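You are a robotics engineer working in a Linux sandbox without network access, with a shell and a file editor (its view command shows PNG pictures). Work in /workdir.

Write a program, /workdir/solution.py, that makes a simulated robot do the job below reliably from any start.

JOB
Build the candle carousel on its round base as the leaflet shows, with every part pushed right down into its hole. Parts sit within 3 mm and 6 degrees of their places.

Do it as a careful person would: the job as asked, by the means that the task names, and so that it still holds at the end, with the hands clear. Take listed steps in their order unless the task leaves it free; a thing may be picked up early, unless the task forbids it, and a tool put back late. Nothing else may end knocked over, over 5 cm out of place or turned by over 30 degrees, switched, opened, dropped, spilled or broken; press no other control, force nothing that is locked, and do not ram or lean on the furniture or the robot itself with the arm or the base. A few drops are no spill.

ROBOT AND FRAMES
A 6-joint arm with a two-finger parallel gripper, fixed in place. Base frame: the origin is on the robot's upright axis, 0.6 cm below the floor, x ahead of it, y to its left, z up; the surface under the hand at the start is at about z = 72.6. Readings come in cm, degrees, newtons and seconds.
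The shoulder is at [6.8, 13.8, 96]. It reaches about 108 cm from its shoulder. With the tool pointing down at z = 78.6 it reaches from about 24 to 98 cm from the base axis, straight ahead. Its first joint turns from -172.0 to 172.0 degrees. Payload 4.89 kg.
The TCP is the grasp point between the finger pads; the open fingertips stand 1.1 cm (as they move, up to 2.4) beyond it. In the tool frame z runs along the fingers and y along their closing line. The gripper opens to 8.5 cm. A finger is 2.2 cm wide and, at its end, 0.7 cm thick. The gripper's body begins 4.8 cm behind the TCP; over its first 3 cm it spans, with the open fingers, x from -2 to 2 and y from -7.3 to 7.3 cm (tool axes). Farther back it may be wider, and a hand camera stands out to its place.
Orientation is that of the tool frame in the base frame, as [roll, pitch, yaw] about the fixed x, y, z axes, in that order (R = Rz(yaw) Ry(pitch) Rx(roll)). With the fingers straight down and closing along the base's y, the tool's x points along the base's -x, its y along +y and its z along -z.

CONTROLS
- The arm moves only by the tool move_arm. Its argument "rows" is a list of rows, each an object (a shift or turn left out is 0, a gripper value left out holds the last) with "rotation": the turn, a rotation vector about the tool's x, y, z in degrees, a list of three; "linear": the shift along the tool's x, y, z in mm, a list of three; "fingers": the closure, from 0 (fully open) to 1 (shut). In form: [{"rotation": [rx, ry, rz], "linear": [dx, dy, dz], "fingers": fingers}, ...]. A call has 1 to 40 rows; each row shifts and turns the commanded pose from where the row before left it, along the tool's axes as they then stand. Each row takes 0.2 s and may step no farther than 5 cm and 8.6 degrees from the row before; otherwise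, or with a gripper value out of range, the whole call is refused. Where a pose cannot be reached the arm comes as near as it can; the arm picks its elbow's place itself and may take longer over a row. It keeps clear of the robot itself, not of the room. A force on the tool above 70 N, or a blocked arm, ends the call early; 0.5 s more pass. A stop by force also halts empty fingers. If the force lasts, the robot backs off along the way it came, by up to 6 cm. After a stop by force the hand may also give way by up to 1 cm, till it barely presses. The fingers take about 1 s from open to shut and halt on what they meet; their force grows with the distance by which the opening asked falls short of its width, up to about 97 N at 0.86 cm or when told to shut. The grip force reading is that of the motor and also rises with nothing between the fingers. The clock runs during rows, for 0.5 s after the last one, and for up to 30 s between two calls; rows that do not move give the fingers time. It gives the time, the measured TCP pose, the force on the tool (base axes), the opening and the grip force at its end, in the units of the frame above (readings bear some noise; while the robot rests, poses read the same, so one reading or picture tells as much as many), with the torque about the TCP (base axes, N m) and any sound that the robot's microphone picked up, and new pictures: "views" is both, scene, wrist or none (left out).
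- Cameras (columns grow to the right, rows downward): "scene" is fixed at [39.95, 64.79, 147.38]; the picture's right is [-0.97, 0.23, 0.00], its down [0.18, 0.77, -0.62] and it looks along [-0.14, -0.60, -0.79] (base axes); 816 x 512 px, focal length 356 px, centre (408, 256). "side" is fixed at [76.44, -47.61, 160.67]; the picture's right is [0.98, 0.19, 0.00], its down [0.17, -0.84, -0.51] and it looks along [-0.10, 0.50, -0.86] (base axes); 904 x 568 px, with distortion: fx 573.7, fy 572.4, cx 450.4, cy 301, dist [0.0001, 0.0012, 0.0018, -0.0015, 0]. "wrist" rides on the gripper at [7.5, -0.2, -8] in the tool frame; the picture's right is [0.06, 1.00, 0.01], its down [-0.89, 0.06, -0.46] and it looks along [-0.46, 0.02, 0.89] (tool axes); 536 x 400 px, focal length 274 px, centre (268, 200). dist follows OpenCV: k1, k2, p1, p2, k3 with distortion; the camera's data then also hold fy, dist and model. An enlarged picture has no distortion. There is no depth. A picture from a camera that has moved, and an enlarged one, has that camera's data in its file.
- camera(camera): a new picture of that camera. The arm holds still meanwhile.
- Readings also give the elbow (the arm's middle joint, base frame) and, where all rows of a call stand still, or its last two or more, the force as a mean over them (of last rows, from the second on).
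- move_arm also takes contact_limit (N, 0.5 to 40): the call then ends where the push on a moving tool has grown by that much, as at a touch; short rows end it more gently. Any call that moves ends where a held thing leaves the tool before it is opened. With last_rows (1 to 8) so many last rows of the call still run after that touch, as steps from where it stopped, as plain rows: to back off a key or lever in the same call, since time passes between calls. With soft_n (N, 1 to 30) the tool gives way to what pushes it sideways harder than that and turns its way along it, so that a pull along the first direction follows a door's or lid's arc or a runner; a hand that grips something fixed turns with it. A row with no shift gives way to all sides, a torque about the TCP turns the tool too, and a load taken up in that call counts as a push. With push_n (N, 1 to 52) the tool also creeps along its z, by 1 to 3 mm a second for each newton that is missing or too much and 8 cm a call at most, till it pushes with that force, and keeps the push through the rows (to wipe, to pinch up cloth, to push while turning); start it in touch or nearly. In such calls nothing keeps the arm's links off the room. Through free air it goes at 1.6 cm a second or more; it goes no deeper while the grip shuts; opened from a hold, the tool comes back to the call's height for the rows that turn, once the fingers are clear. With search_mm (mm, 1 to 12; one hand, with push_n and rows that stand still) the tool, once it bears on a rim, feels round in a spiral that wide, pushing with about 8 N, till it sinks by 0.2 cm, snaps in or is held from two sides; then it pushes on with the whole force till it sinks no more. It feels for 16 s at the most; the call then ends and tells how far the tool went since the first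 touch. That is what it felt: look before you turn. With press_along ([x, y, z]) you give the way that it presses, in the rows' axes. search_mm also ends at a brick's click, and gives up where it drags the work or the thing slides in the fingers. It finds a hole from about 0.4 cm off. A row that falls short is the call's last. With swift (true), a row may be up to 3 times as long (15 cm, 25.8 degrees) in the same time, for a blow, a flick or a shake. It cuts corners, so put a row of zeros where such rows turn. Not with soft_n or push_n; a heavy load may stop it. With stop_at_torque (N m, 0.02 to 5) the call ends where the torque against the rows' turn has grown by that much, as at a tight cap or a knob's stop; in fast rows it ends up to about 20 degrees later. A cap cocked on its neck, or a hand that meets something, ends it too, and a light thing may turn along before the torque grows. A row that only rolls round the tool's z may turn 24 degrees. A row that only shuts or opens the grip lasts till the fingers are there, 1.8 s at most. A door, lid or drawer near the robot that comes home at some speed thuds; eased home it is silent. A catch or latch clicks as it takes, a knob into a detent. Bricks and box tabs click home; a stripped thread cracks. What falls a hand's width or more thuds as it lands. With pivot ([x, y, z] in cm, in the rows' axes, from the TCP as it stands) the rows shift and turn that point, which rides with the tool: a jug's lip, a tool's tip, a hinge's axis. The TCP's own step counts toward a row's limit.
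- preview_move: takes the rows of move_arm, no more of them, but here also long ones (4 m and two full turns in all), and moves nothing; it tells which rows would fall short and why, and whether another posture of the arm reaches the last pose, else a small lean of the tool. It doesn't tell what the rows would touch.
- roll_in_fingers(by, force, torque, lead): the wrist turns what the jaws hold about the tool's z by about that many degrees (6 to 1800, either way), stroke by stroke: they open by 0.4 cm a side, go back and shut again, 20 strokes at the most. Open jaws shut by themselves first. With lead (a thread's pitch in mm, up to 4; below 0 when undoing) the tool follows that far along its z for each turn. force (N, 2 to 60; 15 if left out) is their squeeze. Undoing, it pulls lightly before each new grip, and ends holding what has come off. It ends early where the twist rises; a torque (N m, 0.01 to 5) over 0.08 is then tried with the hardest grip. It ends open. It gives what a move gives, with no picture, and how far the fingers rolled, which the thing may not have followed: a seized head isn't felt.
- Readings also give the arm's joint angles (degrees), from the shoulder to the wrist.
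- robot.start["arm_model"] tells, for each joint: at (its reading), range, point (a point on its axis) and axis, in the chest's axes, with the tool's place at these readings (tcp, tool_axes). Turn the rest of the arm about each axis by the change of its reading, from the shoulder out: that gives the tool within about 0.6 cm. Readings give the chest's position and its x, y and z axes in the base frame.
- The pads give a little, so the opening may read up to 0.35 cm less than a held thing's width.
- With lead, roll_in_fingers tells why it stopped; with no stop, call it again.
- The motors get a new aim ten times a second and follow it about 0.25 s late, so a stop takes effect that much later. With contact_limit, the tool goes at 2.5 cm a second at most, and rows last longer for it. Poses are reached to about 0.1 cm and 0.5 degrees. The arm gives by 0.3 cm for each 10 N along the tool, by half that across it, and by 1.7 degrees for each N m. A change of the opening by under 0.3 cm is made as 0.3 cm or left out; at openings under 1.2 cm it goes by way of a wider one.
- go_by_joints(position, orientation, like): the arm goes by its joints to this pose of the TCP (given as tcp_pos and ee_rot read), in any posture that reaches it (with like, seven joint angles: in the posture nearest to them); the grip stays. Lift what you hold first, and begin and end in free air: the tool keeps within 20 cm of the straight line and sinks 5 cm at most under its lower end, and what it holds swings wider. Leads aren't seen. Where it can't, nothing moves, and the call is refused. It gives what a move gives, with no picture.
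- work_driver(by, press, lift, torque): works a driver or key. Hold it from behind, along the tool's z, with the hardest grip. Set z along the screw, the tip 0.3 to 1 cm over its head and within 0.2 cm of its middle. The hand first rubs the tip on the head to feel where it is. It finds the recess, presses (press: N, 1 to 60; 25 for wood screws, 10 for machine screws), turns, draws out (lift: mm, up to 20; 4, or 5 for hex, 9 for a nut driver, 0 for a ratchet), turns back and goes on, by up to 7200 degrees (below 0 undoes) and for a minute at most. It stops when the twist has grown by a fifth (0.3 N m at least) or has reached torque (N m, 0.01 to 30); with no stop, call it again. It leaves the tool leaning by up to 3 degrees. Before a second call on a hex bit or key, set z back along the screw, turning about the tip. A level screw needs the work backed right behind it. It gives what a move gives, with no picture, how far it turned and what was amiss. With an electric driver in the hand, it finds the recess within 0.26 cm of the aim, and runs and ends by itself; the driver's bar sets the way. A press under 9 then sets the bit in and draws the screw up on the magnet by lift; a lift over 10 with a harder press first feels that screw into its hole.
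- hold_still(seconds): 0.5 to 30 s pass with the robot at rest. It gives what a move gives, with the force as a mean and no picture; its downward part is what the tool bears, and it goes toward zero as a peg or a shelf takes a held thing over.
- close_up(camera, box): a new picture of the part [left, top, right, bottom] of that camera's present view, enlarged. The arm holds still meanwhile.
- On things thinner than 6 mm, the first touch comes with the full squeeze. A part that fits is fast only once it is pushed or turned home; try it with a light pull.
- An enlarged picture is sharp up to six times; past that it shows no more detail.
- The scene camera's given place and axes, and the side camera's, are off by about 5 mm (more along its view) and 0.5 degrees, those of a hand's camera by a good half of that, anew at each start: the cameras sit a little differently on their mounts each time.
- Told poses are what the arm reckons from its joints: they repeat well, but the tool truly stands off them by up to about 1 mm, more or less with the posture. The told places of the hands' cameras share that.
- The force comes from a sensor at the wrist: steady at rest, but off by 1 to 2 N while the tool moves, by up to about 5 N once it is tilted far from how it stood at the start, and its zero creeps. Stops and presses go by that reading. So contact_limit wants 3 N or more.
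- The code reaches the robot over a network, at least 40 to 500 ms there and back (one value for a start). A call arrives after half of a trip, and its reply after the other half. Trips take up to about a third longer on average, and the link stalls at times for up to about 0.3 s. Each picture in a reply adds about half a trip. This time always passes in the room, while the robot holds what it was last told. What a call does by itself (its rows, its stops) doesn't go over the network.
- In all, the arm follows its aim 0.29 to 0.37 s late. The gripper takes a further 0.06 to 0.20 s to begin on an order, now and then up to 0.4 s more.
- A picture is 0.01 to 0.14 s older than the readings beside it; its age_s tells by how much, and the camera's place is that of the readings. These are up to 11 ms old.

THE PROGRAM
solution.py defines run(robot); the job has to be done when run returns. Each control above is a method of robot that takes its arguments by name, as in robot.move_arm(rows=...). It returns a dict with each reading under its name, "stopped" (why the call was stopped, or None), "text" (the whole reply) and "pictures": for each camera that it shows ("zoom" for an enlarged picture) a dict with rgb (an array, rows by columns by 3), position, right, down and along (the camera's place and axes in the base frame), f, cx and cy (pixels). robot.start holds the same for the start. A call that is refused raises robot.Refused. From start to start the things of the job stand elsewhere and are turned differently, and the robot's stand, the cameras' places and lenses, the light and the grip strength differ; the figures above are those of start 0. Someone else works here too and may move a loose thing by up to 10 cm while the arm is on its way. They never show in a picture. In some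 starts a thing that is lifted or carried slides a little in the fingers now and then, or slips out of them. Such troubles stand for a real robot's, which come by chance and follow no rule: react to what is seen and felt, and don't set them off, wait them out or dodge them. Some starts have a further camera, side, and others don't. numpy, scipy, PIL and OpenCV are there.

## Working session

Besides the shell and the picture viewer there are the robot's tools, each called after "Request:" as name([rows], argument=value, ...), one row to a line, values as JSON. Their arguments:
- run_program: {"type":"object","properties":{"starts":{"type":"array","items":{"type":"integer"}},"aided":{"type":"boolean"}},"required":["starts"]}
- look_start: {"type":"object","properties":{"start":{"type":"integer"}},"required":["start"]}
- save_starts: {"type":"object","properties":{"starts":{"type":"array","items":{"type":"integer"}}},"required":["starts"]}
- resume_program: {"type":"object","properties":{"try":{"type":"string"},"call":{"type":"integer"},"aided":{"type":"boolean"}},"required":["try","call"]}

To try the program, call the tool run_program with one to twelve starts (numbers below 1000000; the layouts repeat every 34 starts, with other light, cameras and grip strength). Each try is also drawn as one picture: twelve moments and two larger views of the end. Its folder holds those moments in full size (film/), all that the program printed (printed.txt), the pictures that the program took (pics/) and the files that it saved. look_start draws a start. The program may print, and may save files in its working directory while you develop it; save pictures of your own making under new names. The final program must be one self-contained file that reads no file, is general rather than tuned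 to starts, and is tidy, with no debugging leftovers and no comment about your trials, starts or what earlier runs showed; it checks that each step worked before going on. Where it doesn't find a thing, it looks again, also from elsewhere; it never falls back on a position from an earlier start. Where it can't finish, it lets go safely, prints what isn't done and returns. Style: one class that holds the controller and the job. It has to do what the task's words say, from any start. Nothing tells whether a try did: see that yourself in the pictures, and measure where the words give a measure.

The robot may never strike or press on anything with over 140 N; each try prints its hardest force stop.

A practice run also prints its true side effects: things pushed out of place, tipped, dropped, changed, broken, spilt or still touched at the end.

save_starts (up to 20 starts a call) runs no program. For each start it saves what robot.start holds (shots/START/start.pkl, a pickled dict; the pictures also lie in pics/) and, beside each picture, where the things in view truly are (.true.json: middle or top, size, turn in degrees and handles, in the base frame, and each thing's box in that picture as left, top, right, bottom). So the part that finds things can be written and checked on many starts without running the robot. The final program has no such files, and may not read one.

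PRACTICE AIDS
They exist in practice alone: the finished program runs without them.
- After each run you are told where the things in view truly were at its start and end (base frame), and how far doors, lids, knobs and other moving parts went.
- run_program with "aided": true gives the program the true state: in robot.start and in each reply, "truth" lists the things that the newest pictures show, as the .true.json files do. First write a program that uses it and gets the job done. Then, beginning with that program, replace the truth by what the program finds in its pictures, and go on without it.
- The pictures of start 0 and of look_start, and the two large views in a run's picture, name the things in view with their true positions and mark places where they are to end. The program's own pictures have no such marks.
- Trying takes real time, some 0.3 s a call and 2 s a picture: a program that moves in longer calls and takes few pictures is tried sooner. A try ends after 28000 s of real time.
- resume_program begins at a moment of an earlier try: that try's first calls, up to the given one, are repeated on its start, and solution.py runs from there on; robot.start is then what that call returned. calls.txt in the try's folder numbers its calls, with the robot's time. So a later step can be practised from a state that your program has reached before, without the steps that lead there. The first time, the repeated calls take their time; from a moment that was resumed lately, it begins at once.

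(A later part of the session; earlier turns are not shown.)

```bash
cd /workdir && cat src/a_geometry.py src/b_things.py src/g_grips.py
```

```text
"""Builds the candle carousel: turntable, trees, pillars, cross, candles, hub and vanes, in the leaflet's order.

Every thing is a small solid model. Its pose comes from fitting the model's edges to hand-camera pictures, and
grips and ways are chosen by their clearance in the same models. Lengths are in cm, poses are 4 x 4 matrices.
"""
from functools import lru_cache
from itertools import product
from types import SimpleNamespace as Record

import cv2
import numpy as np
from scipy import ndimage
from scipy.spatial.transform import Rotation

X, Y, Z = np.eye(3)


# ---------------------------------------------------------------- poses

def unit(v):
    return v / np.maximum(np.linalg.norm(v, axis=-1, keepdims=True), 1e-12)


def pose(rotation=np.eye(3), place=(0, 0, 0)):
    rotation, place = np.asarray(rotation), np.asarray(place)
    out = np.zeros(np.broadcast_shapes(rotation.shape[:-2], place.shape[:-1]) + (4, 4))
    out[..., :3, :3], out[..., :3, 3], out[..., 3, 3] = rotation, place, 1
    return out


def shift(place):
    return pose(place=place)


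def spin(vector):
    """The rotation matrix of a rotation vector in radians."""
    vector = np.asarray(vector, float)
    return Rotation.from_rotvec(vector.reshape(-1, 3)).as_matrix().reshape(vector.shape[:-1] + (3, 3))


def turn(axis, degrees):
    return pose(spin(np.radians(degrees)[..., None] * axis))


def rotvec(matrix):
    return Rotation.from_matrix(matrix[..., :3, :3]).as_rotvec()


def inv(at):
    back = np.swapaxes(at[..., :3, :3], -1, -2)
    return pose(back, -(back @ at[..., :3, 3:])[..., 0])


def put(at, points):
    """Points of a thing's own frame, in the frame in which the thing stands at that pose (or those poses)."""
    points = np.asarray(points, float)
    if points.ndim == 1:
        return at[..., :3, :3] @ points + at[..., :3, 3]
    return points @ np.swapaxes(at[..., :3, :3], -1, -2) + at[..., None, :3, 3]


def about(point, motion):
    return shift(point) @ motion @ shift(-np.asarray(point))


def swing(a, b):
    """The least rotation that takes direction a to direction b."""
    a, b = unit(a), unit(b)
    axis = np.cross(a, b)
    return pose(spin(unit(axis) * np.arctan2(np.linalg.norm(axis, axis=-1), np.sum(a * b, -1))[..., None]))


def angle(a, b):
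    return np.degrees(np.arccos(np.clip(np.sum(unit(a) * unit(b), -1), -1, 1)))


def wrap(degrees):
    return (degrees + 180) % 360 - 180


def ring(radius, count, start=0.0, z=0.0):
    a = np.radians(start + np.arange(count) * 360 / count)
    return np.stack([radius * np.cos(a), radius * np.sin(a), np.full(count, z)], 1)


# ---------------------------------------------------------------- solids

EDGE_STEP = 0.12
FOLD, RIDGE, ROUND, RIM = range(4)


def edge_rows(start, end, first, second, sort, step=EDGE_STEP):
    """Samples along straight edges: point, direction, the normals of the two faces, sort of edge, length."""
    rows = []
    for a, b, n, m in zip(*np.broadcast_arrays(start, end, first, second)):
        length = np.linalg.norm(b - a)
        count = int(length / step + 0.937) or 1
        points = a + (b - a) * (np.arange(count)[:, None] + 0.5) / count
        rows.append(np.hstack([points, np.tile([*(b - a) / length, *n, *m, sort, length / count], (count, 1))]))
    return np.vstack(rows)


def outline_distance(outline, cell=0.025, border=1.0):
    """A function that gives the signed distance of points of a plane from a polygon."""
    low = outline.min(0) - border
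    size = np.ceil((outline.max(0) + border - low) / cell).astype(int)
    grid = np.stack(np.meshgrid(*map(np.arange, size), indexing="ij"), -1) * cell + low
    nearest, inside = np.full(size, np.inf), np.zeros(size, bool)
    for a, b in zip(outline, np.roll(outline, -1, 0)):
        along = np.clip((grid - a) @ (b - a) / max((b - a) @ (b - a), 1e-12), 0, 1)
        nearest = np.minimum(nearest, np.linalg.norm(grid - a - along[..., None] * (b - a), axis=-1))
        if a[1] != b[1]:
            crossing = a[0] + (grid[..., 1] - a[1]) * (b[0] - a[0]) / (b[1] - a[1])
            inside ^= ((a[1] > grid[..., 1]) != (b[1] > grid[..., 1])) & (grid[..., 0] < crossing)
    table = np.where(inside, -nearest, nearest)

    def distance(u, v):
        u, v = (u - low[0]) / cell, (v - low[1]) / cell
        i, j = np.clip(u, 0, size[0] - 1), np.clip(v, 0, size[1] - 1)
        return table[(i + 0.5).astype(int), (j + 0.5).astype(int)] + cell * np.hypot(u - i, v - j)
    return distance


def solid(colour, distance, edges, at):
    at = np.eye(4) if at is None else at
    back = inv(at)
    edges[:, :3] = put(at, edges[:, :3])
    edges[:, 3:12] = (edges[:, 3:12].reshape(-1, 3) @ at[:3, :3].T).reshape(-1, 9)
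    return Record(colour=colour, distance=lambda p: distance(put(back, p)), edges=edges,
                  skin=spread_out(edges[:, :3], 200), low=edges[:, :3].min(0), high=edges[:, :3].max(0))


def turned(colour, profile, at=None):
    """A body of revolution; the profile lists (radius, height) from the foot to the top."""
    profile = np.array(profile, float)
    whole = np.vstack([[0, profile[0, 1]], profile, [0, profile[-1, 1]]])
    normals = unit(np.diff(whole, axis=0)[:, ::-1] * [1, -1])
    count = int(np.clip(profile[:, 0].max() * 20, 40, 120)) // 4 * 4
    spokes, between = ring(1, count), ring(1, count, 180 / count)
    circles = [r * spokes + z * Z for r, z in profile]
    edges = []
    for i, circle in enumerate(circles):
        below, above = normals[i], normals[i + 1]
        convex, sharp = below[0] * above[1] > below[1] * above[0], below @ above < 0.82
        if convex or sharp:
            edges.append(edge_rows(circle, np.roll(circle, -1, 0), below[0] * between + below[1] * Z,
                                   above[0] * between + above[1] * Z,
                                   FOLD if not convex else RIDGE if sharp else ROUND, 1.0))
        if i + 1 < len(circles) and abs(above[0]) > 0.05:
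            faces = above[0] * between + above[1] * Z
            edges.append(edge_rows(circle, circles[i + 1], faces, np.roll(faces, 1, 0), ROUND))
    flat = lru_cache(None)(lambda: outline_distance(np.vstack([profile, profile[::-1] * [-1, 1]])))
    return solid(colour, lambda p: flat()(np.hypot(p[:, 0], p[:, 1]), p[:, 2]), np.vstack(edges), at)


def slab(colour, outline, bottom, top, at=None, flat=None, step=EDGE_STEP):
    """A convex outline, anticlockwise, drawn out between two heights."""
    outline = np.array(outline, float)
    lower, upper = (np.c_[outline, np.full(len(outline), z)] for z in (bottom, top))
    sides = unit(np.cross(np.roll(lower, -1, 0) - lower, Z))
    edges = [edge_rows(lower, np.roll(lower, -1, 0), -Z, sides, RIDGE, step),
             edge_rows(upper, np.roll(upper, -1, 0), Z, sides, RIDGE, step),
             edge_rows(lower, upper, sides, np.roll(sides, 1, 0), RIDGE if len(outline) == 4 else ROUND, step)]
    table = lru_cache(None)(lambda: flat or outline_distance(outline))

    def distance(p):
        return corner_distance(table()(p[:, 0], p[:, 1]), np.maximum(bottom - p[:, 2], p[:, 2] - top))
    return solid(colour, distance, np.vstack(edges), at)


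def corner_distance(a, b):
    return np.hypot(np.maximum(a, 0), np.maximum(b, 0)) + np.minimum(np.maximum(a, b), 0)


def box(colour, x0, x1, y0, y1, z0, z1, at=None):
    return slab(colour, [(x0, y0), (x1, y0), (x1, y1), (x0, y1)], z0, z1, at,
                lambda x, y: corner_distance(np.maximum(x0 - x, x - x1), np.maximum(y0 - y, y - y1)),
                max(EDGE_STEP, max(x1 - x0, y1 - y0, z1 - z0) / 50))


def rounded(corners):
    """An outline from corners (x, y, radius)."""
    corners, points = np.array(corners, float), []
    for before, (*corner, radius), after in zip(np.roll(corners, 1, 0), corners, np.roll(corners, -1, 0)):
        a, b = unit(before[:2] - corner), unit(after[:2] - corner)
        half = np.arccos(a @ b) / 2
        centre = corner + unit(a + b) * radius / np.sin(half)
        first, last = (corner + side * radius / np.tan(half) - centre for side in (a, b))
        points += [centre + radius * unit(first + (last - first) * t) for t in np.linspace(0, 1, 7 if radius else 1)]
    return points


def rim(outline, facing=Z):
    """The edge of a hole in a face."""
    following = np.roll(outline, -1, 0)
    walls = unit(np.cross(Z, following - outline))
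    return edge_rows(outline, following, facing, walls, RIM)


def shape(solids, holes=()):
    """Solids and the rims of holes, joined into one."""
    edges = np.vstack([np.c_[s.edges, np.full(len(s.edges), COLOURS.index(s.colour))] for s in solids]
                      + [np.c_[hole, np.zeros(len(hole))] for hole in holes])
    points = edges[:, :3]
    middle = (points.min(0) + points.max(0)) / 2
    return Record(solids=solids, scale=1.0, middle=middle, radius=np.linalg.norm(points - middle, axis=1).max() + 0.2,
                  skin=spread_out(points, 160), points=points, along=edges[:, 3:6], first=edges[:, 6:9],
                  second=edges[:, 9:12], sort=edges[:, 12].astype(int), length=edges[:, 13],
                  colour=edges[:, 14].astype(int))


def spread_out(points, count):
    """So many of the points, each as far as can be from those before it."""
    gaps, chosen = np.linalg.norm(points - points.mean(0), axis=1) + 1e3, []
    for _ in range(count):
        chosen.append(points[gaps.argmax()])
        gaps = np.minimum(gaps, np.linalg.norm(points - chosen[-1], axis=1))
    return np.array(chosen)


def distance_to(things, points, limit):
    """Signed distances of points from the nearest of the things; exact up to the limit."""
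    flat = points.reshape(-1, 3)
    limit = np.broadcast_to(limit, points.shape[:-1]).ravel()
    nearest = limit.astype(float)
    if not len(flat):
        return nearest.reshape(points.shape[:-1])
    low, high, most = flat.min(0), flat.max(0), limit.max()
    squares = np.einsum("ij,ij->i", flat, flat)
    for thing in things:
        form = thing.shape
        middle = put(thing.pose, form.middle)
        if np.linalg.norm(middle - np.clip(middle, low, high)) > form.radius + most:
            continue
        near = np.flatnonzero(squares - flat @ (2 * middle) + middle @ middle < (form.radius + limit) ** 2)
        own = (flat[near] - thing.pose[:3, 3]) @ thing.pose[:3, :3] / form.scale
        (x, y, z), margin = own.T.copy(), limit[near] / form.scale
        for s in form.solids:
            outside = np.maximum(s.low[2] - z, z - s.high[2])
            for column, axis in ((x, 0), (y, 1)):
                outside = np.maximum(outside, np.maximum(s.low[axis] - column, column - s.high[axis]))
            close = np.flatnonzero(outside < margin)
            if len(close):
                nearest[near[close]] = np.minimum(nearest[near[close]], s.distance(own[close]) * form.scale)
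    return nearest.reshape(points.shape[:-1])


def in_sight(things, points, eye):
    """Which of the points can be seen from the eye, past the things."""
    if not len(points):
        return np.zeros(0, bool)
    way, centre = unit(eye - points), points.mean(0)
    middles = np.array([put(thing.pose, thing.shape.middle) for thing in things]) - centre
    line = eye - centre
    beside = np.linalg.norm(middles - np.clip(middles @ line / (line @ line), 0, 1)[:, None] * line, axis=1)
    beside -= np.linalg.norm(points - centre, axis=1).max()
    things = [thing for thing, gap in zip(things, beside) if gap < thing.shape.radius]
    gone, seen = np.full(len(points), 0.15), np.ones(len(points), bool)
    going, length = np.arange(len(points)), np.linalg.norm(eye - points, axis=1)
    for step in range(22):
        free = distance_to(things, points[going] + way[going] * gone[going, None], 1.0 + step)
        seen[going[free < 0]] = False
        gone[going] += np.maximum(free, 0) + 0.12 + 0.03 * step
        going = going[(free >= 0) & (gone[going] < length[going] - 1)]
        if not len(going):
            break
    return seen


def resized(form, factor):
    lengths = ("scale", "middle", "radius", "skin", "points", "length")
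    return Record(**{**vars(form), **{name: getattr(form, name) * factor for name in lengths}})


def apart(form, a, b):
    """How far a thing's points move at the most between two poses."""
    return np.linalg.norm(put(a, form.skin[:24]) - put(b, form.skin[:24]), axis=-1).max(-1)


# ---------------------------------------------------------------- the things of the job, at their nominal size

COLOURS = ("dark", "blue", "wood", "brown", "red", "green", "white", "brass", "steel")
ORDER = {"turntable": 1, "tree": 3, "pillar": 4, "cross": 1, "candle": 4, "hub": 1, "vane": 6}
TABLE, BASE_TOP, BOSS_TOP, CUP_TOP, DISC_TOP, HUB_TOP = -0.87, 1.6, 2.25, 3.33, 2.08, 2.65
PILLAR_HOLES, CUPS, TREE_HOLES = ring(6.8, 4, 45, BASE_TOP), ring(9, 4, 0, CUP_TOP), ring(3.2, 3, 0, DISC_TOP)
SLOTS = turn(Z, np.arange(6) * 60) @ shift([1.55, 0, HUB_TOP])
# For each part: what holds it and where, how deep it goes in, the depth that shows it has entered, and the push (N).
SEATS = {kind: Record(holder=holder, at=at, depth=depth, entered=entered, push=push) for
         kind, holder, at, depth, entered, push in [
             ("turntable", "tray", shift((BOSS_TOP - 1.32) * Z) @ turn(Z, np.arange(4) * 90), 1.32, 0.6, 10),
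             ("tree", "turntable", shift(TREE_HOLES - 0.7 * Z), 0.7, 0.42, 8),
             ("pillar", "tray", shift(PILLAR_HOLES - 1.3 * Z), 1.3, 0.6, 12),
             ("cross", "tray", shift([14.57 * Z]) @ turn(Z, 45), 6.36, 0.22, 22),
             ("candle", "tray", shift(CUPS - 1.56 * Z), 1.56, 0.35, 16),
             ("hub", "turntable", shift([18.35 * Z]), 1.65, 0.6, 12),
             ("vane", "hub", SLOTS, 1.3, 0.7, 7)]}
BLADE, LEAFLET_LEAN = shift(0.6 * Z) @ turn(X, 30), turn(Y, 28)
TABLE_TOP = np.array(list(product(np.linspace(-23, 42, 20), np.linspace(-37, 46, 24), [TABLE])))


@lru_cache(None)
def model(kind):
    if kind == "tray":
        cup = [(1.1, BASE_TOP), (1.7, 1.83), (1.04, 1.86), (1.04, 3.0), (1.12, CUP_TOP)]
        return shape([box("blue", -21, 17, -36.45, 36.45, TABLE, 0),
                      box("red", -21, 17, 34.75, 35.9, 0, 1.58), box("red", -21, 17, -35.9, -34.75, 0, 1.58),
                      box("wood", -18.1, -15.35, -6.25, 9.25, 0, 1.0), box("wood", -17.2, -8.2, 14.7, 17.7, 0, 1.4),
                      box("wood", 4.3, 13.3, 14.7, 17.7, 0, 1.4), box("wood", -18.4, 14.5, 21.57, 23.95, 0, 2.2),
                      box("wood", 3.4, 13.27, -33.45, -24.4, 0, 1.6), box("wood", 8.3, 12.7, -19.55, -15.2, 0, 1.6),
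                      turned("brown", [(10.8, 0), (10.96, 0.15), (10.96, 1.45), (10.9, BASE_TOP)]),
                      turned("brass", [(1.58, BASE_TOP), (1.5, BOSS_TOP)])]
                     + [turned("brass", cup, shift(place)) for place in ring(9, 4)],
                     [rim(ring(0.66, 32) + hole) for hole in PILLAR_HOLES]
                     + [rim(ring(0.835, 32) + hole) for hole in CUPS] + [rim(ring(0.455, 24, 0, BOSS_TOP))])
    if kind == "unseen":
        return shape([box("dark", -25, 26, -40, 42, 0, 20.5)])
    if kind == "room":
        return shape([box("dark", -28, 60, -44, 90, -6, TABLE), box("dark", -30, 40, 49, 90, TABLE, 55),
                      box("dark", -30, 50, -90, -46, -6, 18)])
    if kind == "leaflet":
        return shape([box("white", 0, 0.2, -21.1, 21.1, 0, 31.2, LEAFLET_LEAN)])
    if kind == "turntable":
        return shape([turned("white", [(4.99, 1.32), (4.99, DISC_TOP)]),
                      turned("steel", [(0.1, 0), (0.295, 0.4), (0.295, 19.6), (0.1, 20)]),
                      turned("red", [(0.5, 8.3), (0.8, 8.68), (0.8, 11.08), (0.5, 11.5)])],
                     [rim(ring(0.395, 24) + hole) for hole in TREE_HOLES])
    if kind == "tree":
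        return shape([turned("green", [(1.3, 1.3), (1.3, 2.2), (0.82, 2.7), (1.0, 2.7), (1.0, 3.6), (0.55, 4.1),
                                       (0.7, 4.1), (0.7, 4.73), (0.05, 6.12)]),
                      turned("wood", [(0.2, 0), (0.35, 0.2), (0.35, 0.7)]), turned("brown", [(0.74, 0.7), (0.74, 1.3)])])
    if kind == "pillar":
        return shape([turned("wood", [(0.42, 0), (0.6, 0.3), (0.6, 1.3), (1.12, 1.3), (1.12, 2.1), (0.75, 2.8),
                                      (0.9, 3.4), (0.75, 4), (0.9, 4.7), (0.9, 11.25), (0.74, 12), (0.91, 12.6),
                                      (0.72, 13.2), (0.9, 13.6), (0.9, 14.3), (0.4, 14.3), (0.4, 15.5), (0.13, 16)])])
    if kind == "cross":
        bar = rounded([(-8, -1.09, 0.82), (8, -1.09, 0.82), (8, 1.09, 0.82), (-8, 1.09, 0.82)])
        return shape([slab("red", bar, 0.03, 0.97, turn(Z, yaw)) for yaw in (0, 90)],
                     [rim(ring(0.467, 24) + hole) for hole in ring(6.8, 4, 0, 0.97)] + [rim(ring(0.357, 24, 0, 0.97))])
    if kind == "candle":
        return shape([turned("red", [(0.58, 0), (0.7, 0.15), (0.7, 7.22), (0.25, 8)]),
                      turned("white", [(0.06, 8), (0.06, 8.75)])])
    if kind == "hub":
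        mouth = [(-0.418, -0.318, 0), (0.418, -0.318, 0), (0.418, 0.318, 0), (-0.418, 0.318, 0)]
        return shape([turned("brown", [(2.2, 0), (2.36, 0.15), (2.36, HUB_TOP)]),
                      turned("brass", [(0.41, HUB_TOP), (0.59, 3.1), (0.545, 3.42), (0.09, 4.2)])],
                     [rim(put(slot, mouth)) for slot in SLOTS])
    blade = rounded([(3.4, -1.1, 0), (9.8, -2.6, 1.2), (9.8, 2.6, 1.2), (3.4, 1.1, 0)])
    peg = [(-0.3, 0), (-0.3, -1.1), (-0.18, -1.3), (0.18, -1.3), (0.3, -1.1), (0.3, 0)]
    return shape([slab("wood", blade, -0.13, 0.13, BLADE), box("wood", -0.395, 4.2, -0.395, 0.395, 0.015, 1.185),
                  slab("wood", peg, -0.395, 0.395, pose(np.stack([Y, Z, X], 1)))])


def thing_at(kind, at, scale=1.0):
    return Record(kind=kind, shape=resized(model(kind), scale), pose=at, seat=None)


# ---------------------------------------------------------------- choosing grips

PLAY, BACK_OFF = 1.0, 6.0


def symmetries(kind):
    count = {"turntable": 3, "cross": 4, "hub": 6, "vane": 1}.get(kind, 24)
    return turn(Z, np.arange(count) * 360 / count)


def hold(place, width, cost=0.0, closing=Y):
    return Record(place=np.array(place, float), width=width, cost=cost, closing=closing)


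def holds_of(kind):
    """Where a part can be held, the hand's best lean there, and how far the fingertips may go past that place."""
    if kind == "vane":
        corners = [hold((1.95, 0, 0.6), np.abs(way) @ [0, 0.79, 1.17], 1.5, way)
                   for way in turn(X, np.array([-90, -65, -45, -25, 25, 45, 65]))[:, :3, 1]]
        blade = [hold((8.55, 0, 0.6), 4.64, 3, BLADE[:3, 1]), hold((4, 0, 0.6), 3.0, 4, BLADE[:3, 1]),
                 *(hold(put(BLADE, [7.5, y, 0]), 0.26, 3, BLADE[:3, 2]) for y in (-1.2, 1.2))]
        stem = [hold((x, 0, 0.6), 0.79, cost) for x, cost in [(1.3, 0), (0.8, 0.2), (1.85, 0.6), (-0.2, 1)]]
        return stem + corners + blade + [hold((0, 0, -0.7), 0.79, 3, X)], 0, (0.6, 0.35, 0.1)
    return {"turntable": ([hold(9.9 * Z, 1.6), *(hold(z * Z, 0.59, 1.5) for z in (17.5, 14, 6.5)),
                           hold((4, 0, 1.7), 0.76, 1, Z)], 30, (1.5, 0.7)),
            "tree": ([hold(1.75 * Z, 2.6)], -20, (0.7, 0.45, 0.25)),
            "pillar": ([hold(10 * Z, 1.8), hold(12.9 * Z, 1.8, 0.3), hold(7.5 * Z, 1.8, 0.5)], 20, (1.7, 1.1, 0.6, 0.2)),
            "cross": ([hold((x, 0, 0.5), 2.18, x - 2.8) for x in (2.8, 3.6, 5)], 0, (0.3, 0.15)),
            "candle": ([hold(5.8 * Z, 1.4), hold(4.5 * Z, 1.4, 0.3)], 10, (1.3, 0.8, 0.4, 0.1)),
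            "hub": ([hold(1.4 * Z, 4.72)], 0, (0.9, 0.5, 0.1))}[kind]


@lru_cache(None)
def grips(kind, scale):
    """The ways to hold a part, best first, with the tool's pose in the part's frame.

    A skewed grip only serves to move the part elsewhere, unless the part turns square as the fingers close.
    """
    (holds, best_lean, depths), part, found = holds_of(kind), [thing_at(kind, np.eye(4), scale)], []
    rolls = (0, 180) if kind in ("cross", "vane") else (0,)
    azimuths = range(0, 360 // len(symmetries(kind)), 15) if kind in ("turntable", "hub") else (0,)
    for spot, lean, depth, roll in product(holds, range(-180, 180, 10), depths, rolls):
        width, skew = spot.width * scale, angle(spot.closing, Y)
        hand = turn(Y, 180 + lean) @ turn(Z, roll) @ shift((depth - fingertip(width)) * Z)
        tool, square = shift(spot.place * scale) @ [swing(Y, spot.closing), np.eye(4)] @ hand
        balls = hand_balls(round(width + 0.7, 1))
        centres = put(tool @ shift(-np.arange(0, BACK_OFF)[:, None] * Z), balls[:, :3])
        if not (skew and lean % 20) and np.min(distance_to(part, centres, 5.0) - balls[:, 3]) > 0.22:
            cost = spot.cost + 2 * (1 - depth / depths[0]) + (abs(wrap(lean - best_lean)) / 30 + roll / 90) / (1 + skew / 15)
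            found += [Record(tool=turn(Z, azimuth) @ tool, square=square, skew=skew, width=width, cost=cost)
                      for azimuth in azimuths]
    return sorted(found, key=lambda grip: grip.cost)


def access(things, tools, width, rise):
    """What it costs to take or leave a part at each tool pose; infinite where the hand can't.

    The open hand comes and goes along its fingers, and the hand with the part along the upright.
    """
    room = np.full(len(tools), 0.8)
    steps = [(0, 0), (0.01, 0), (2, 0), (4, 0), (BACK_OFF, 0), (0, rise / 2), (0, rise)]
    for back, up in steps:
        moved = shift(up * Z) @ tools @ shift(-back * Z)
        room[joint_room(joints_for(moved)) < 2] = 0
        left = room > 0.04
        if not left.any():
            break
        room[left] = np.minimum(room[left], clearance(things, moved[left], width + PLAY * (back > 0), limit=0.8))
    cost = (0.3 / np.maximum(room, 0.01) - 0.375 + (angle(tools[:, :3, 2], -Z) / 50) ** 2
            + np.maximum(20 - joint_room(joints_for(tools)), 0) / 15)
    return np.where(room > 0.04, cost, np.inf)


def resting_places(kind, things, tray):
    """Poses in which a part can be let go on the free places of the tray, and what each costs."""
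    form = resized(model(kind), tray.shape.scale)
    cells = np.stack(np.meshgrid(np.arange(-20, 17.0), np.arange(-34, 35.0), [0.7]), -1)[:, :, 0] * form.scale
    free = distance_to(things, put(tray.pose, cells), 1.0) > 0.55
    room, spots = ndimage.distance_transform_edt(np.pad(free, 1))[1:-1, 1:-1], []
    for _ in range(2):
        spots.append((cells.reshape(-1, 3)[room.argmax()] * [1, 1, 0], max(form.radius + 2 - room.max(), 0)))
        room[np.linalg.norm(cells - spots[-1][0], axis=2) < 12] = 0
    if kind == "vane":
        lies = [turn(Y, pitch) @ turn(X, roll) for pitch, roll in product((12, 45), (-90, -60, -30, 0, 25))]
        lies = [(lie, angle((lie @ BLADE)[:3, 2], Z) / 10) for lie in lies] + [(turn(Y, 5) @ turn(X, 150), 16)]
    elif kind in ("cross", "hub"):
        lies = [(np.eye(4), 0), (turn(Y, 90), 8), (turn(Y, 180), 16)]
    else:
        lies = [(turn(Y, {"turntable": 104, "tree": 100}.get(kind, 90)) @ turn(Z, roll), 0) for roll in (0, 180)]
    poses, costs = [], []
    for (spot, crowding), (lie, cost), yaw in product(spots, lies, range(0, 360, 30)):
        points = put(lie, form.skin)
        middle = np.r_[(points.min(0) + points.max(0))[:2] / 2, points[:, 2].min() - 0.1]
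        poses.append(tray.pose @ shift(spot) @ turn(Z, yaw) @ shift(-middle) @ lie)
        costs.append(crowding + cost)
    clear = distance_to(things, put(shift(0.5 * Z) @ poses, form.skin), 1.0).min(1) > 0.45
    return np.array(poses)[clear], np.array(costs)[clear]
```

```bash
cd /workdir && cat src/n_job.py
```

```text
    def search(self, views, centre=None):
        """Finds the parts that aren't accounted for, all over the table or near a place."""
        spots = put(self.tray.pose, np.mgrid[-27:32:0.6, -41:45:0.6, -0.6:9:0.6].reshape(3, -1).T)
        if centre is not None:
            spots = spots[np.linalg.norm(spots - centre, axis=1) < 16]
        kinds, found = ("turntable", "candle", "cross", "tree", "hub", "vane"), []
        for upright, kind in [*product((True, False), kinds), (True, "pillar"), (False, "pillar")]:
            missing = ORDER[kind] - sum(part.kind == kind for part in self.parts + found)
            found += find_parts(kind, missing, upright, views, self.others() + found, spots)
        self.parts += found
        for part in found:
            match_holes(part, views, self.others(part))
            fit(part, showing(views, part), self.others(part), 0.3)

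    def survey(self):
        views = self.calibrate(self.find_tray() + self.look_round())
        self.palette = palette_of(views, self.tray)
        for view in views:
            view.colours = colours_in(view, self.palette)
        leaflet = find_leaflet(views, self.tray)
        self.fixed[2:] = [leaflet]
        self.search(views)

    def glance(self, *things, margin=1.0):
        """An enlarged picture of the things from where the hand stands."""
        points = np.vstack([put(thing.pose, thing.shape.skin) for thing in things])
        return self.picture((points[:, None] + ring(margin, 4)).reshape(-1, 3))

    def measure_grip(self, view):
        """Finds how the held part sits in the fingers.

        One picture tells little of the distance along the line of sight, so that is kept unless the part has slid.
        """
        part, closing = self.held, self.tool[:3, 1]
        pads = put(self.tool, (fingertip(self.gap) - 0.7) * Z)
        across = unit(np.cross(closing, pads - view.eye[:3, 3]))
        axes = np.stack([across, closing, np.cross(across, closing)], 1)

        def tried(start, depth):
            trial = thing_at(part.kind, start, self.scale)
            trial.support = fit(trial, [view], self.others(), 0.4, (0.5, 0.1, depth, 2, 8, 2), axes, centre=pads).support
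            trial.moved = apart(part.shape, trial.pose, part.pose)
            return trial

        best = firm = tried(part.pose, 0)
        slid = max((tried(shift(sag * across) @ about(pads, turn(closing, tip)) @ part.pose, 0.3)
                    for sag, tip in product((0, -0.6, 0.6, -1.2, 1.2), (0, -12, 12, -28, 28))),
                   key=lambda trial: trial.support - 0.02 * trial.moved)
        if abs((put(firm.pose @ inv(part.pose), pads) - pads) @ across) > 0.15 or slid.support > firm.support + 0.1:
            best = slid
        LOG("grip", view, [best], slid=best is slid, support=np.array([firm.support, slid.support]), move=axes.T @ (put(best.pose @ inv(part.pose), pads) - pads), free=(axes.T @ (put(slid.pose @ inv(part.pose), pads) - pads))[2], turn=np.degrees(axes.T @ rotvec(best.pose @ inv(part.pose))))
        if best.support < 0.25:
            raise RuntimeError(f"the {part.kind} isn't seen in the fingers")
        part.pose, part.grip = best.pose, inv(self.tool) @ best.pose
        return best.moved

    # ------------------------------------------------------------ handling parts

    def holder(self, kind):
        """The thing that takes parts of that kind."""
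        return next(thing for thing in [self.tray] + self.seated() if thing.kind == SEATS[kind].holder)

    def seated(self, kind=None):
        return [part for part in self.parts if part.seat is not None and kind in (None, part.kind)]

    def free_seats(self, kind):
        """Every pose that a further part of that kind may take, in its holder's frame."""
        seats = pose(SEATS[kind].at[:, :3, :3], SEATS[kind].at[:, :3, 3] * self.scale)
        for part in self.seated(kind):
            seats = seats[np.linalg.norm(seats[:, :3, 3] - part.seat[:3, 3], axis=1) > 0.5]
        return (seats[:, None] @ symmetries(kind)).reshape(-1, 4, 4)

    def choose(self, parts, goals, goal_costs=None):
        """The best way to take one of the parts to one of the goals: seats, or resting places with their costs."""
        kind, best = parts[0].kind, Record(cost=np.inf, part=None)
        rise, extra = (SEATS[kind].depth + 2, 0.0) if goal_costs is None else (2.0, goal_costs - goal_costs.min())
        asides = np.array([0, -0.3, 0.3] if kind == "vane" else [0.0])
        for grip in grips(kind, self.scale):
            if grip.cost >= best.cost or grip.skew and goal_costs is None:
                continue
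            for part in parts:
                others, tools = self.others(part), part.pose @ symmetries(kind) @ grip.tool @ shift(asides[:, None] * Y)
                costs = grip.cost + 4 * abs(asides) + access(others, tools, grip.width, 3.0)
                costs += self.whims(len(tools)) + self.whims(1)
                if costs.min() < best.cost:
                    costs += np.min(extra + access(others, goals @ grip.tool, grip.width, rise))
                if costs.min() < best.cost:
                    best = Record(cost=costs.min(), part=part, tool=tools[costs.argmin()], grip=grip)
        return best if best.part else None

    def whims(self, count):
        """Random costs that grow with the failures in a row, so that a choice that failed isn't repeated."""
        return self.chance.random(count) * self.failures

    def settle(self, tool, within):
        """Brings the tool gently to a pose close by."""
        for _ in range(3):
            if np.linalg.norm((self.tool[:3, 3] - tool[:3, 3]) * [1, 1, 0.3]) < within:
                break
            if self.slide(tool, 0.5, contact_limit=6):
                raise RuntimeError("the hand met something")

    def grasp(self, part, tool, width):
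        """From a little way back along the fingers, closes them on a part."""
        if self.slide(tool @ shift(-1.5 * Z), 0.5, contact_limit=5) or self.slide(tool, 0.3, contact_limit=5):
            if np.linalg.norm(self.tool[:3, 3] - tool[:3, 3]) > 0.25:
                raise RuntimeError(f"the hand met something on its way to the {part.kind}")
        gaps = width + np.array([0.6 * PLAY, 0.2 * PLAY, -0.2, -SQUEEZE])
        self.send([{**STILL, "fingers": float(np.clip(1 - gap / FULL_GAP, 0, 1))} for gap in gaps] + [STILL] * 3)
        LOG("shut", error=(inv(tool) @ self.tool)[:3, 3], gap=self.gap - width, force=self.force, squeeze=_S.last["grip_force"])
        if not (0.1 if part.kind == "vane" else width - 0.35) < self.gap < width + 0.3:
            self.fingers(max(self.gap, width) + PLAY)
            raise RuntimeError(f"the fingers didn't get the {part.kind}")
        self.held, part.grip, part.width = part, inv(self.tool) @ part.pose, self.gap

    def release(self):
        width, self.held = self.held.width, None
        self.fingers(width + PLAY)
        self.slide(self.tool @ shift(-BACK_OFF * Z), 0.6)

    def take(self, plan):
        """Picks a part up, and tells whether it sits squarely in the fingers."""
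        part, grip = plan.part, inv(plan.tool) @ plan.part.pose
        self.fingers(plan.grip.width + PLAY)
        if not self.travel(plan.tool @ shift(-BACK_OFF * Z)):
            raise RuntimeError(f"there is no clear way to the {part.kind}")
        before = part.pose
        view = self.glance(part, margin=1.5)
        result = fit(part, [view], self.others(part), 0.4, (0.3, 0.3, 0, 0, 0, 2))
        LOG("before", view, [part], support=result.support, move=part.pose[:3, 3] - before[:3, 3], tilt=angle(plan.tool[:3, 2], -Z), cost=plan.cost, skew=plan.grip.skew, grip=grip[:3, 3], axis=grip[:3, 2])
        if result.support < 0.33 or apart(part.shape, part.pose, before) > 0.5:
            raise RuntimeError(f"the {part.kind} isn't where it was")
        self.grasp(part, part.pose @ inv(grip), plan.grip.width)
        squared = 0 < plan.grip.skew < 50 and abs(self.gap - 0.79 * self.scale) < 0.12
        part.grip = inv(plan.grip.square) if squared else shift((inv(plan.grip.tool) - grip)[:3, 3]) @ part.grip
        if self.slide(shift(3.0 * Z) @ self.tool, 0.4):
            raise RuntimeError(f"the {part.kind} didn't come up")
        self.measure_grip(self.glance(part))
        return squared or not plan.grip.skew

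    def carry(self, goals, rise, costs=0.0):
        """Brings the held part to so high above the best of the goals, and tells which that is, if it gets to any."""
        tools = goals @ inv(self.held.grip)
        costs = (costs + access(self.others(), shift(0.15 * Z) @ tools, self.held.width, rise) + self.whims(len(tools))
                 + np.abs(joints_for(tools) - joints_for(self.tool)).max(1) / 300)
        for index in np.argsort(costs)[:6]:
            if np.isfinite(costs[index]) and self.travel(shift(rise * Z) @ tools[index]):
                return index
        return None

    def sight(self, part, holder):
        """A picture of a part at or over its seat, and what takes the part as that picture shows it."""
        near = put(holder.pose, holder.shape.points)
        near = near[(np.linalg.norm((near - part.pose[:3, 3])[:, :2], axis=1) < 8) & (near[:, 2] < part.pose[2, 3] + 3)]
        view = self.picture(np.vstack([near, put(part.pose, part.shape.skin)]))
        seen = thing_at(holder.kind, holder.pose, self.scale)
        others = self.others(holder, part) + [part]
        slack = (0.2, 0.2, 0.1, 0, 0, 0.3) if holder is self.tray else (0.2, 0.2, 0.05, 0.5, 0.5, 10)
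        result = fit(seen, [view], others, 0.4, slack)
        LOG("holder", view, [seen, part], support=result.support, move=seen.pose[:3, 3] - holder.pose[:3, 3], turn=np.degrees(rotvec(seen.pose @ inv(holder.pose))))
        if result.support < 0.3:
            raise RuntimeError(f"the {holder.kind} isn't where it was")
        if holder is not self.tray:
            self.move_with(holder, seen.pose @ inv(holder.pose))
        return view, seen

    def move_with(self, holder, motion):
        """Notes that a part has moved, and with it all that it carries."""
        holder.pose = motion @ holder.pose
        for part in self.seated():
            if SEATS[part.kind].holder == holder.kind:
                self.move_with(part, motion)

    def aim(self, seat):
        """From pictures taken just over the seat, the tool poses at which the held part enters and is home."""
        part, holder, depth = self.held, self.holder(self.held.kind), SEATS[self.held.kind].depth * self.scale
        aside = {"cross": 3.0, "hub": 3.5}.get(part.kind, 0)
        self.settle(shift((depth + 0.8) * Z) @ holder.pose @ seat @ inv(part.grip) @ shift(aside * Y), 0.3)
        view, seen = self.sight(part, holder)
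        self.measure_grip(view)
        home = seen.pose @ seat
        entry = shift(depth * Z) @ home
        if part.kind == "cross":
            entry[:2, 3] = put(self.sight(part, self.holder("hub"))[1].pose, 20 * self.scale * Z)[:2]
        self.settle(shift(0.6 * Z) @ entry @ inv(part.grip), 1.0)
        return entry @ inv(part.grip), home @ inv(part.grip)

    def enter(self, seat):
        """Lowers the held part gently till it is in its hole, and gives the tool pose at which it will be home."""
        kind = self.held.kind
        for spread in (0.12, 0.24):
            entry, home = self.aim(seat)
            ray = self.held.pose[:3, 3] - (self.tool @ self.lens)[:3, 3]
            nudges = [0 * Z, *ring(spread, 6, np.degrees(np.arctan2(ray[1], ray[0])))[[3, 0, 2, 5, 4, 1]]]
            for count, nudge in enumerate(nudges):
                self.settle(shift(nudge + 0.3 * Z) @ entry, 0.06)
                self.send([STILL] * 2)
                self.weight = self.force
                self.slide(shift(nudge - (min(SEATS[kind].depth, 1.7) + 0.1) * Z) @ entry, 0.2, contact_limit=4)
                sunk = entry[2, 3] - self.tool[2, 3]
                LOG("down", nudge=nudge, off=self.tool[:3, 3] - entry[:3, 3], force=self.force - self.weight)
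                if sunk > SEATS[kind].entered:
                    return home
                if count == 0:
                    nudges.insert(1, np.clip(sunk * ray / ray[2], -0.4, 0.4) * [1, 1, 0])
                self.slide(shift(0.5 * Z) @ self.tool, 0.3)
        raise RuntimeError(f"the {kind} doesn't find its hole")

    def press(self, home, push):
        """Pushes the held part home, and takes the load off it again."""
        if self.tool[2, 3] > home[2, 3] + 2:
            self.slide(home, 0.4, contact_limit=min(push + 8, 40))
        for _ in range(5):
            height = self.tool[2, 3]
            self.send([STILL] * 5, push_n=push, press_along=(-self.tool[2, :3]).tolist())
            LOG("push", off=self.tool[:3, 3] - home[:3, 3], force=self.force - self.weight)
            if self.tool[2, 3] > height - 0.05 or self.tool[2, 3] < home[2, 3] - 0.3:
                break
        self.slide(shift(np.clip((self.force - self.weight) * [0.015, 0.015, 0.04], -0.3, 2)) @ self.tool, 0.3)

    def is_home(self, part, seat):
        """Looks at a part that has just been let go, and tells whether it is right down in its hole."""
        part.pose = self.holder(part.kind).pose @ seat @ turn(Y, 4.0 * (part.kind == "vane"))
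        view, holder = self.sight(part, self.holder(part.kind))
        trials = [thing_at(part.kind, shift(rise * Z) @ part.pose, self.scale)
                  for rise in np.arange(0, SEATS[part.kind].depth, 0.6)]
        supports = [fit(trial, [view], self.others(part), 0.4, (0.003, 0.003, 0.5, 2, 2, 2), centre=trial.pose[:3, 3]).support
                    for trial in trials]
        part.pose = trials[np.argmax(supports - 0.03 * np.sign(range(len(trials))))].pose
        off = inv(holder.pose @ seat) @ part.pose
        LOG("seated", view, [part], support=np.array(supports), off=off[:3, 3], turn=np.degrees(rotvec(off)))
        if max(supports) < 0.33 or angle(off[:3, 2], Z) > 10:
            raise RuntimeError(f"the {part.kind} didn't stay in its hole")
        return off[2, 3] < 0.22

    def insert(self):
        part, fitting = self.held, SEATS[self.held.kind]
        seats = self.free_seats(part.kind)
        for _ in range(3):
            index = self.carry(self.holder(part.kind).pose @ seats, fitting.depth + 2)
            if index is None:
                raise RuntimeError(f"the {part.kind} can't be put in as it is held")
            if self.measure_grip(self.glance(part)) < 0.5:
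                break
        seat = seats[index]
        home = self.enter(seat)
        grip = part.grip
        for push in np.minimum(fitting.push * np.array([1, 1.7, 2.6]), 52):
            if not self.held:
                self.grasp(part, part.pose @ inv(grip), part.width)
            self.press(home, float(push))
            self.release()
            if self.is_home(part, seat):
                part.seat = seat
                return
        raise RuntimeError(f"the {part.kind} doesn't go right down")

    def lay_down(self):
        """Lays the held part on a free place of the tray, and finds it there again."""
        part = self.held
        places, costs = resting_places(part.kind, self.others(), self.tray)
        index = self.carry(places, 2.0, costs)
        if index is None:
            raise RuntimeError(f"there is no way to lay the {part.kind} down")
        self.slide(shift(-0.15 * Z) @ places[index] @ inv(part.grip), 0.25, contact_limit=3)
        self.release()
        self.parts = [other for other in self.parts if other is not part]
        spot = put(part.pose, part.shape.middle)
        spot[2] = self.tray.pose[2, 3]
        views = [self.look(spot, 13, self.side(azimuth, 28), 30) for azimuth in (90, 180, 270, 0)]
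        self.search(views, spot)
        LOG("laid", views[-1], self.parts[-1:], cost=costs[index], parts=len(self.parts))

    def add(self, kind):
        """Puts one more part of the kind in, or else lays one where it is easier to take."""
        loose = [part for part in self.parts if part.kind == kind and part.seat is None]
        if not loose:
            raise RuntimeError(f"a {kind} is missing")
        plan = direct = self.choose(loose, self.holder(kind).pose @ self.free_seats(kind))
        if not direct or direct.cost > 7 + 2 * self.failures:
            aside = self.choose(loose, *resting_places(kind, self.others(), self.tray))
            plan = aside if not direct or aside and aside.cost + 3 < direct.cost else direct
        if not plan:
            raise RuntimeError(f"no {kind} can be taken")
        if self.take(plan) and (plan is direct or plan.grip.skew):
            self.insert()
        else:
            self.lay_down()

    def recover(self):
        """Gets the hand clear and empty, and finds out afresh where everything is."""
        if self.held and abs(self.gap - self.held.width) < 0.3:
            self.slide(shift(1.5 * Z) @ self.tool, 0.4, contact_limit=10)
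            self.lay_down()
            return
        self.held = None
        self.fingers(max(self.gap + 0.4, 1.3))
        self.slide(self.tool @ shift(-4 * Z), 0.6, contact_limit=10)
        self.review(self.look_round() + self.look_at_carousel())

    def look_at_carousel(self):
        top = max([put(part.pose, part.shape.skin)[:, 2].max() for part in self.seated()] + [self.on_tray(4 * Z)[2]])
        height = top - self.tray.pose[2, 3]
        return [self.look(self.on_tray(height / 2 * Z), 17, self.side(azimuth, 50), 38) for azimuth in (100, 155, 205, 260)]

    def review(self, views):
        """Checks all parts against the views, and searches for those that are no longer where they were."""
        for part in list(self.parts):
            match_holes(part, views, self.others(part))
            result = fit(part, showing(views, part), self.others(part), 0.4)
            LOG("review", kind=part.kind, support=result.support, samples=result.samples)
            if result.support < 0.33 and result.samples > 60:
                self.parts = [other for other in self.parts if other is not part]
        self.search(views)

    def build(self):
        if not self.parts:
            self.survey()
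        for kind, count in ORDER.items():
            while len(self.seated(kind)) < count:
                MARK(self, kind)
                done = len(self.seated())
                try:
                    self.add(kind)
                except RuntimeError as trouble:
                    print(trouble)
                    LOG("TROUBLE", what=str(trouble))
                    self.recover()
                self.failures = 0 if len(self.seated()) > done else self.failures + 1
                if self.failures > 5:
                    return
```

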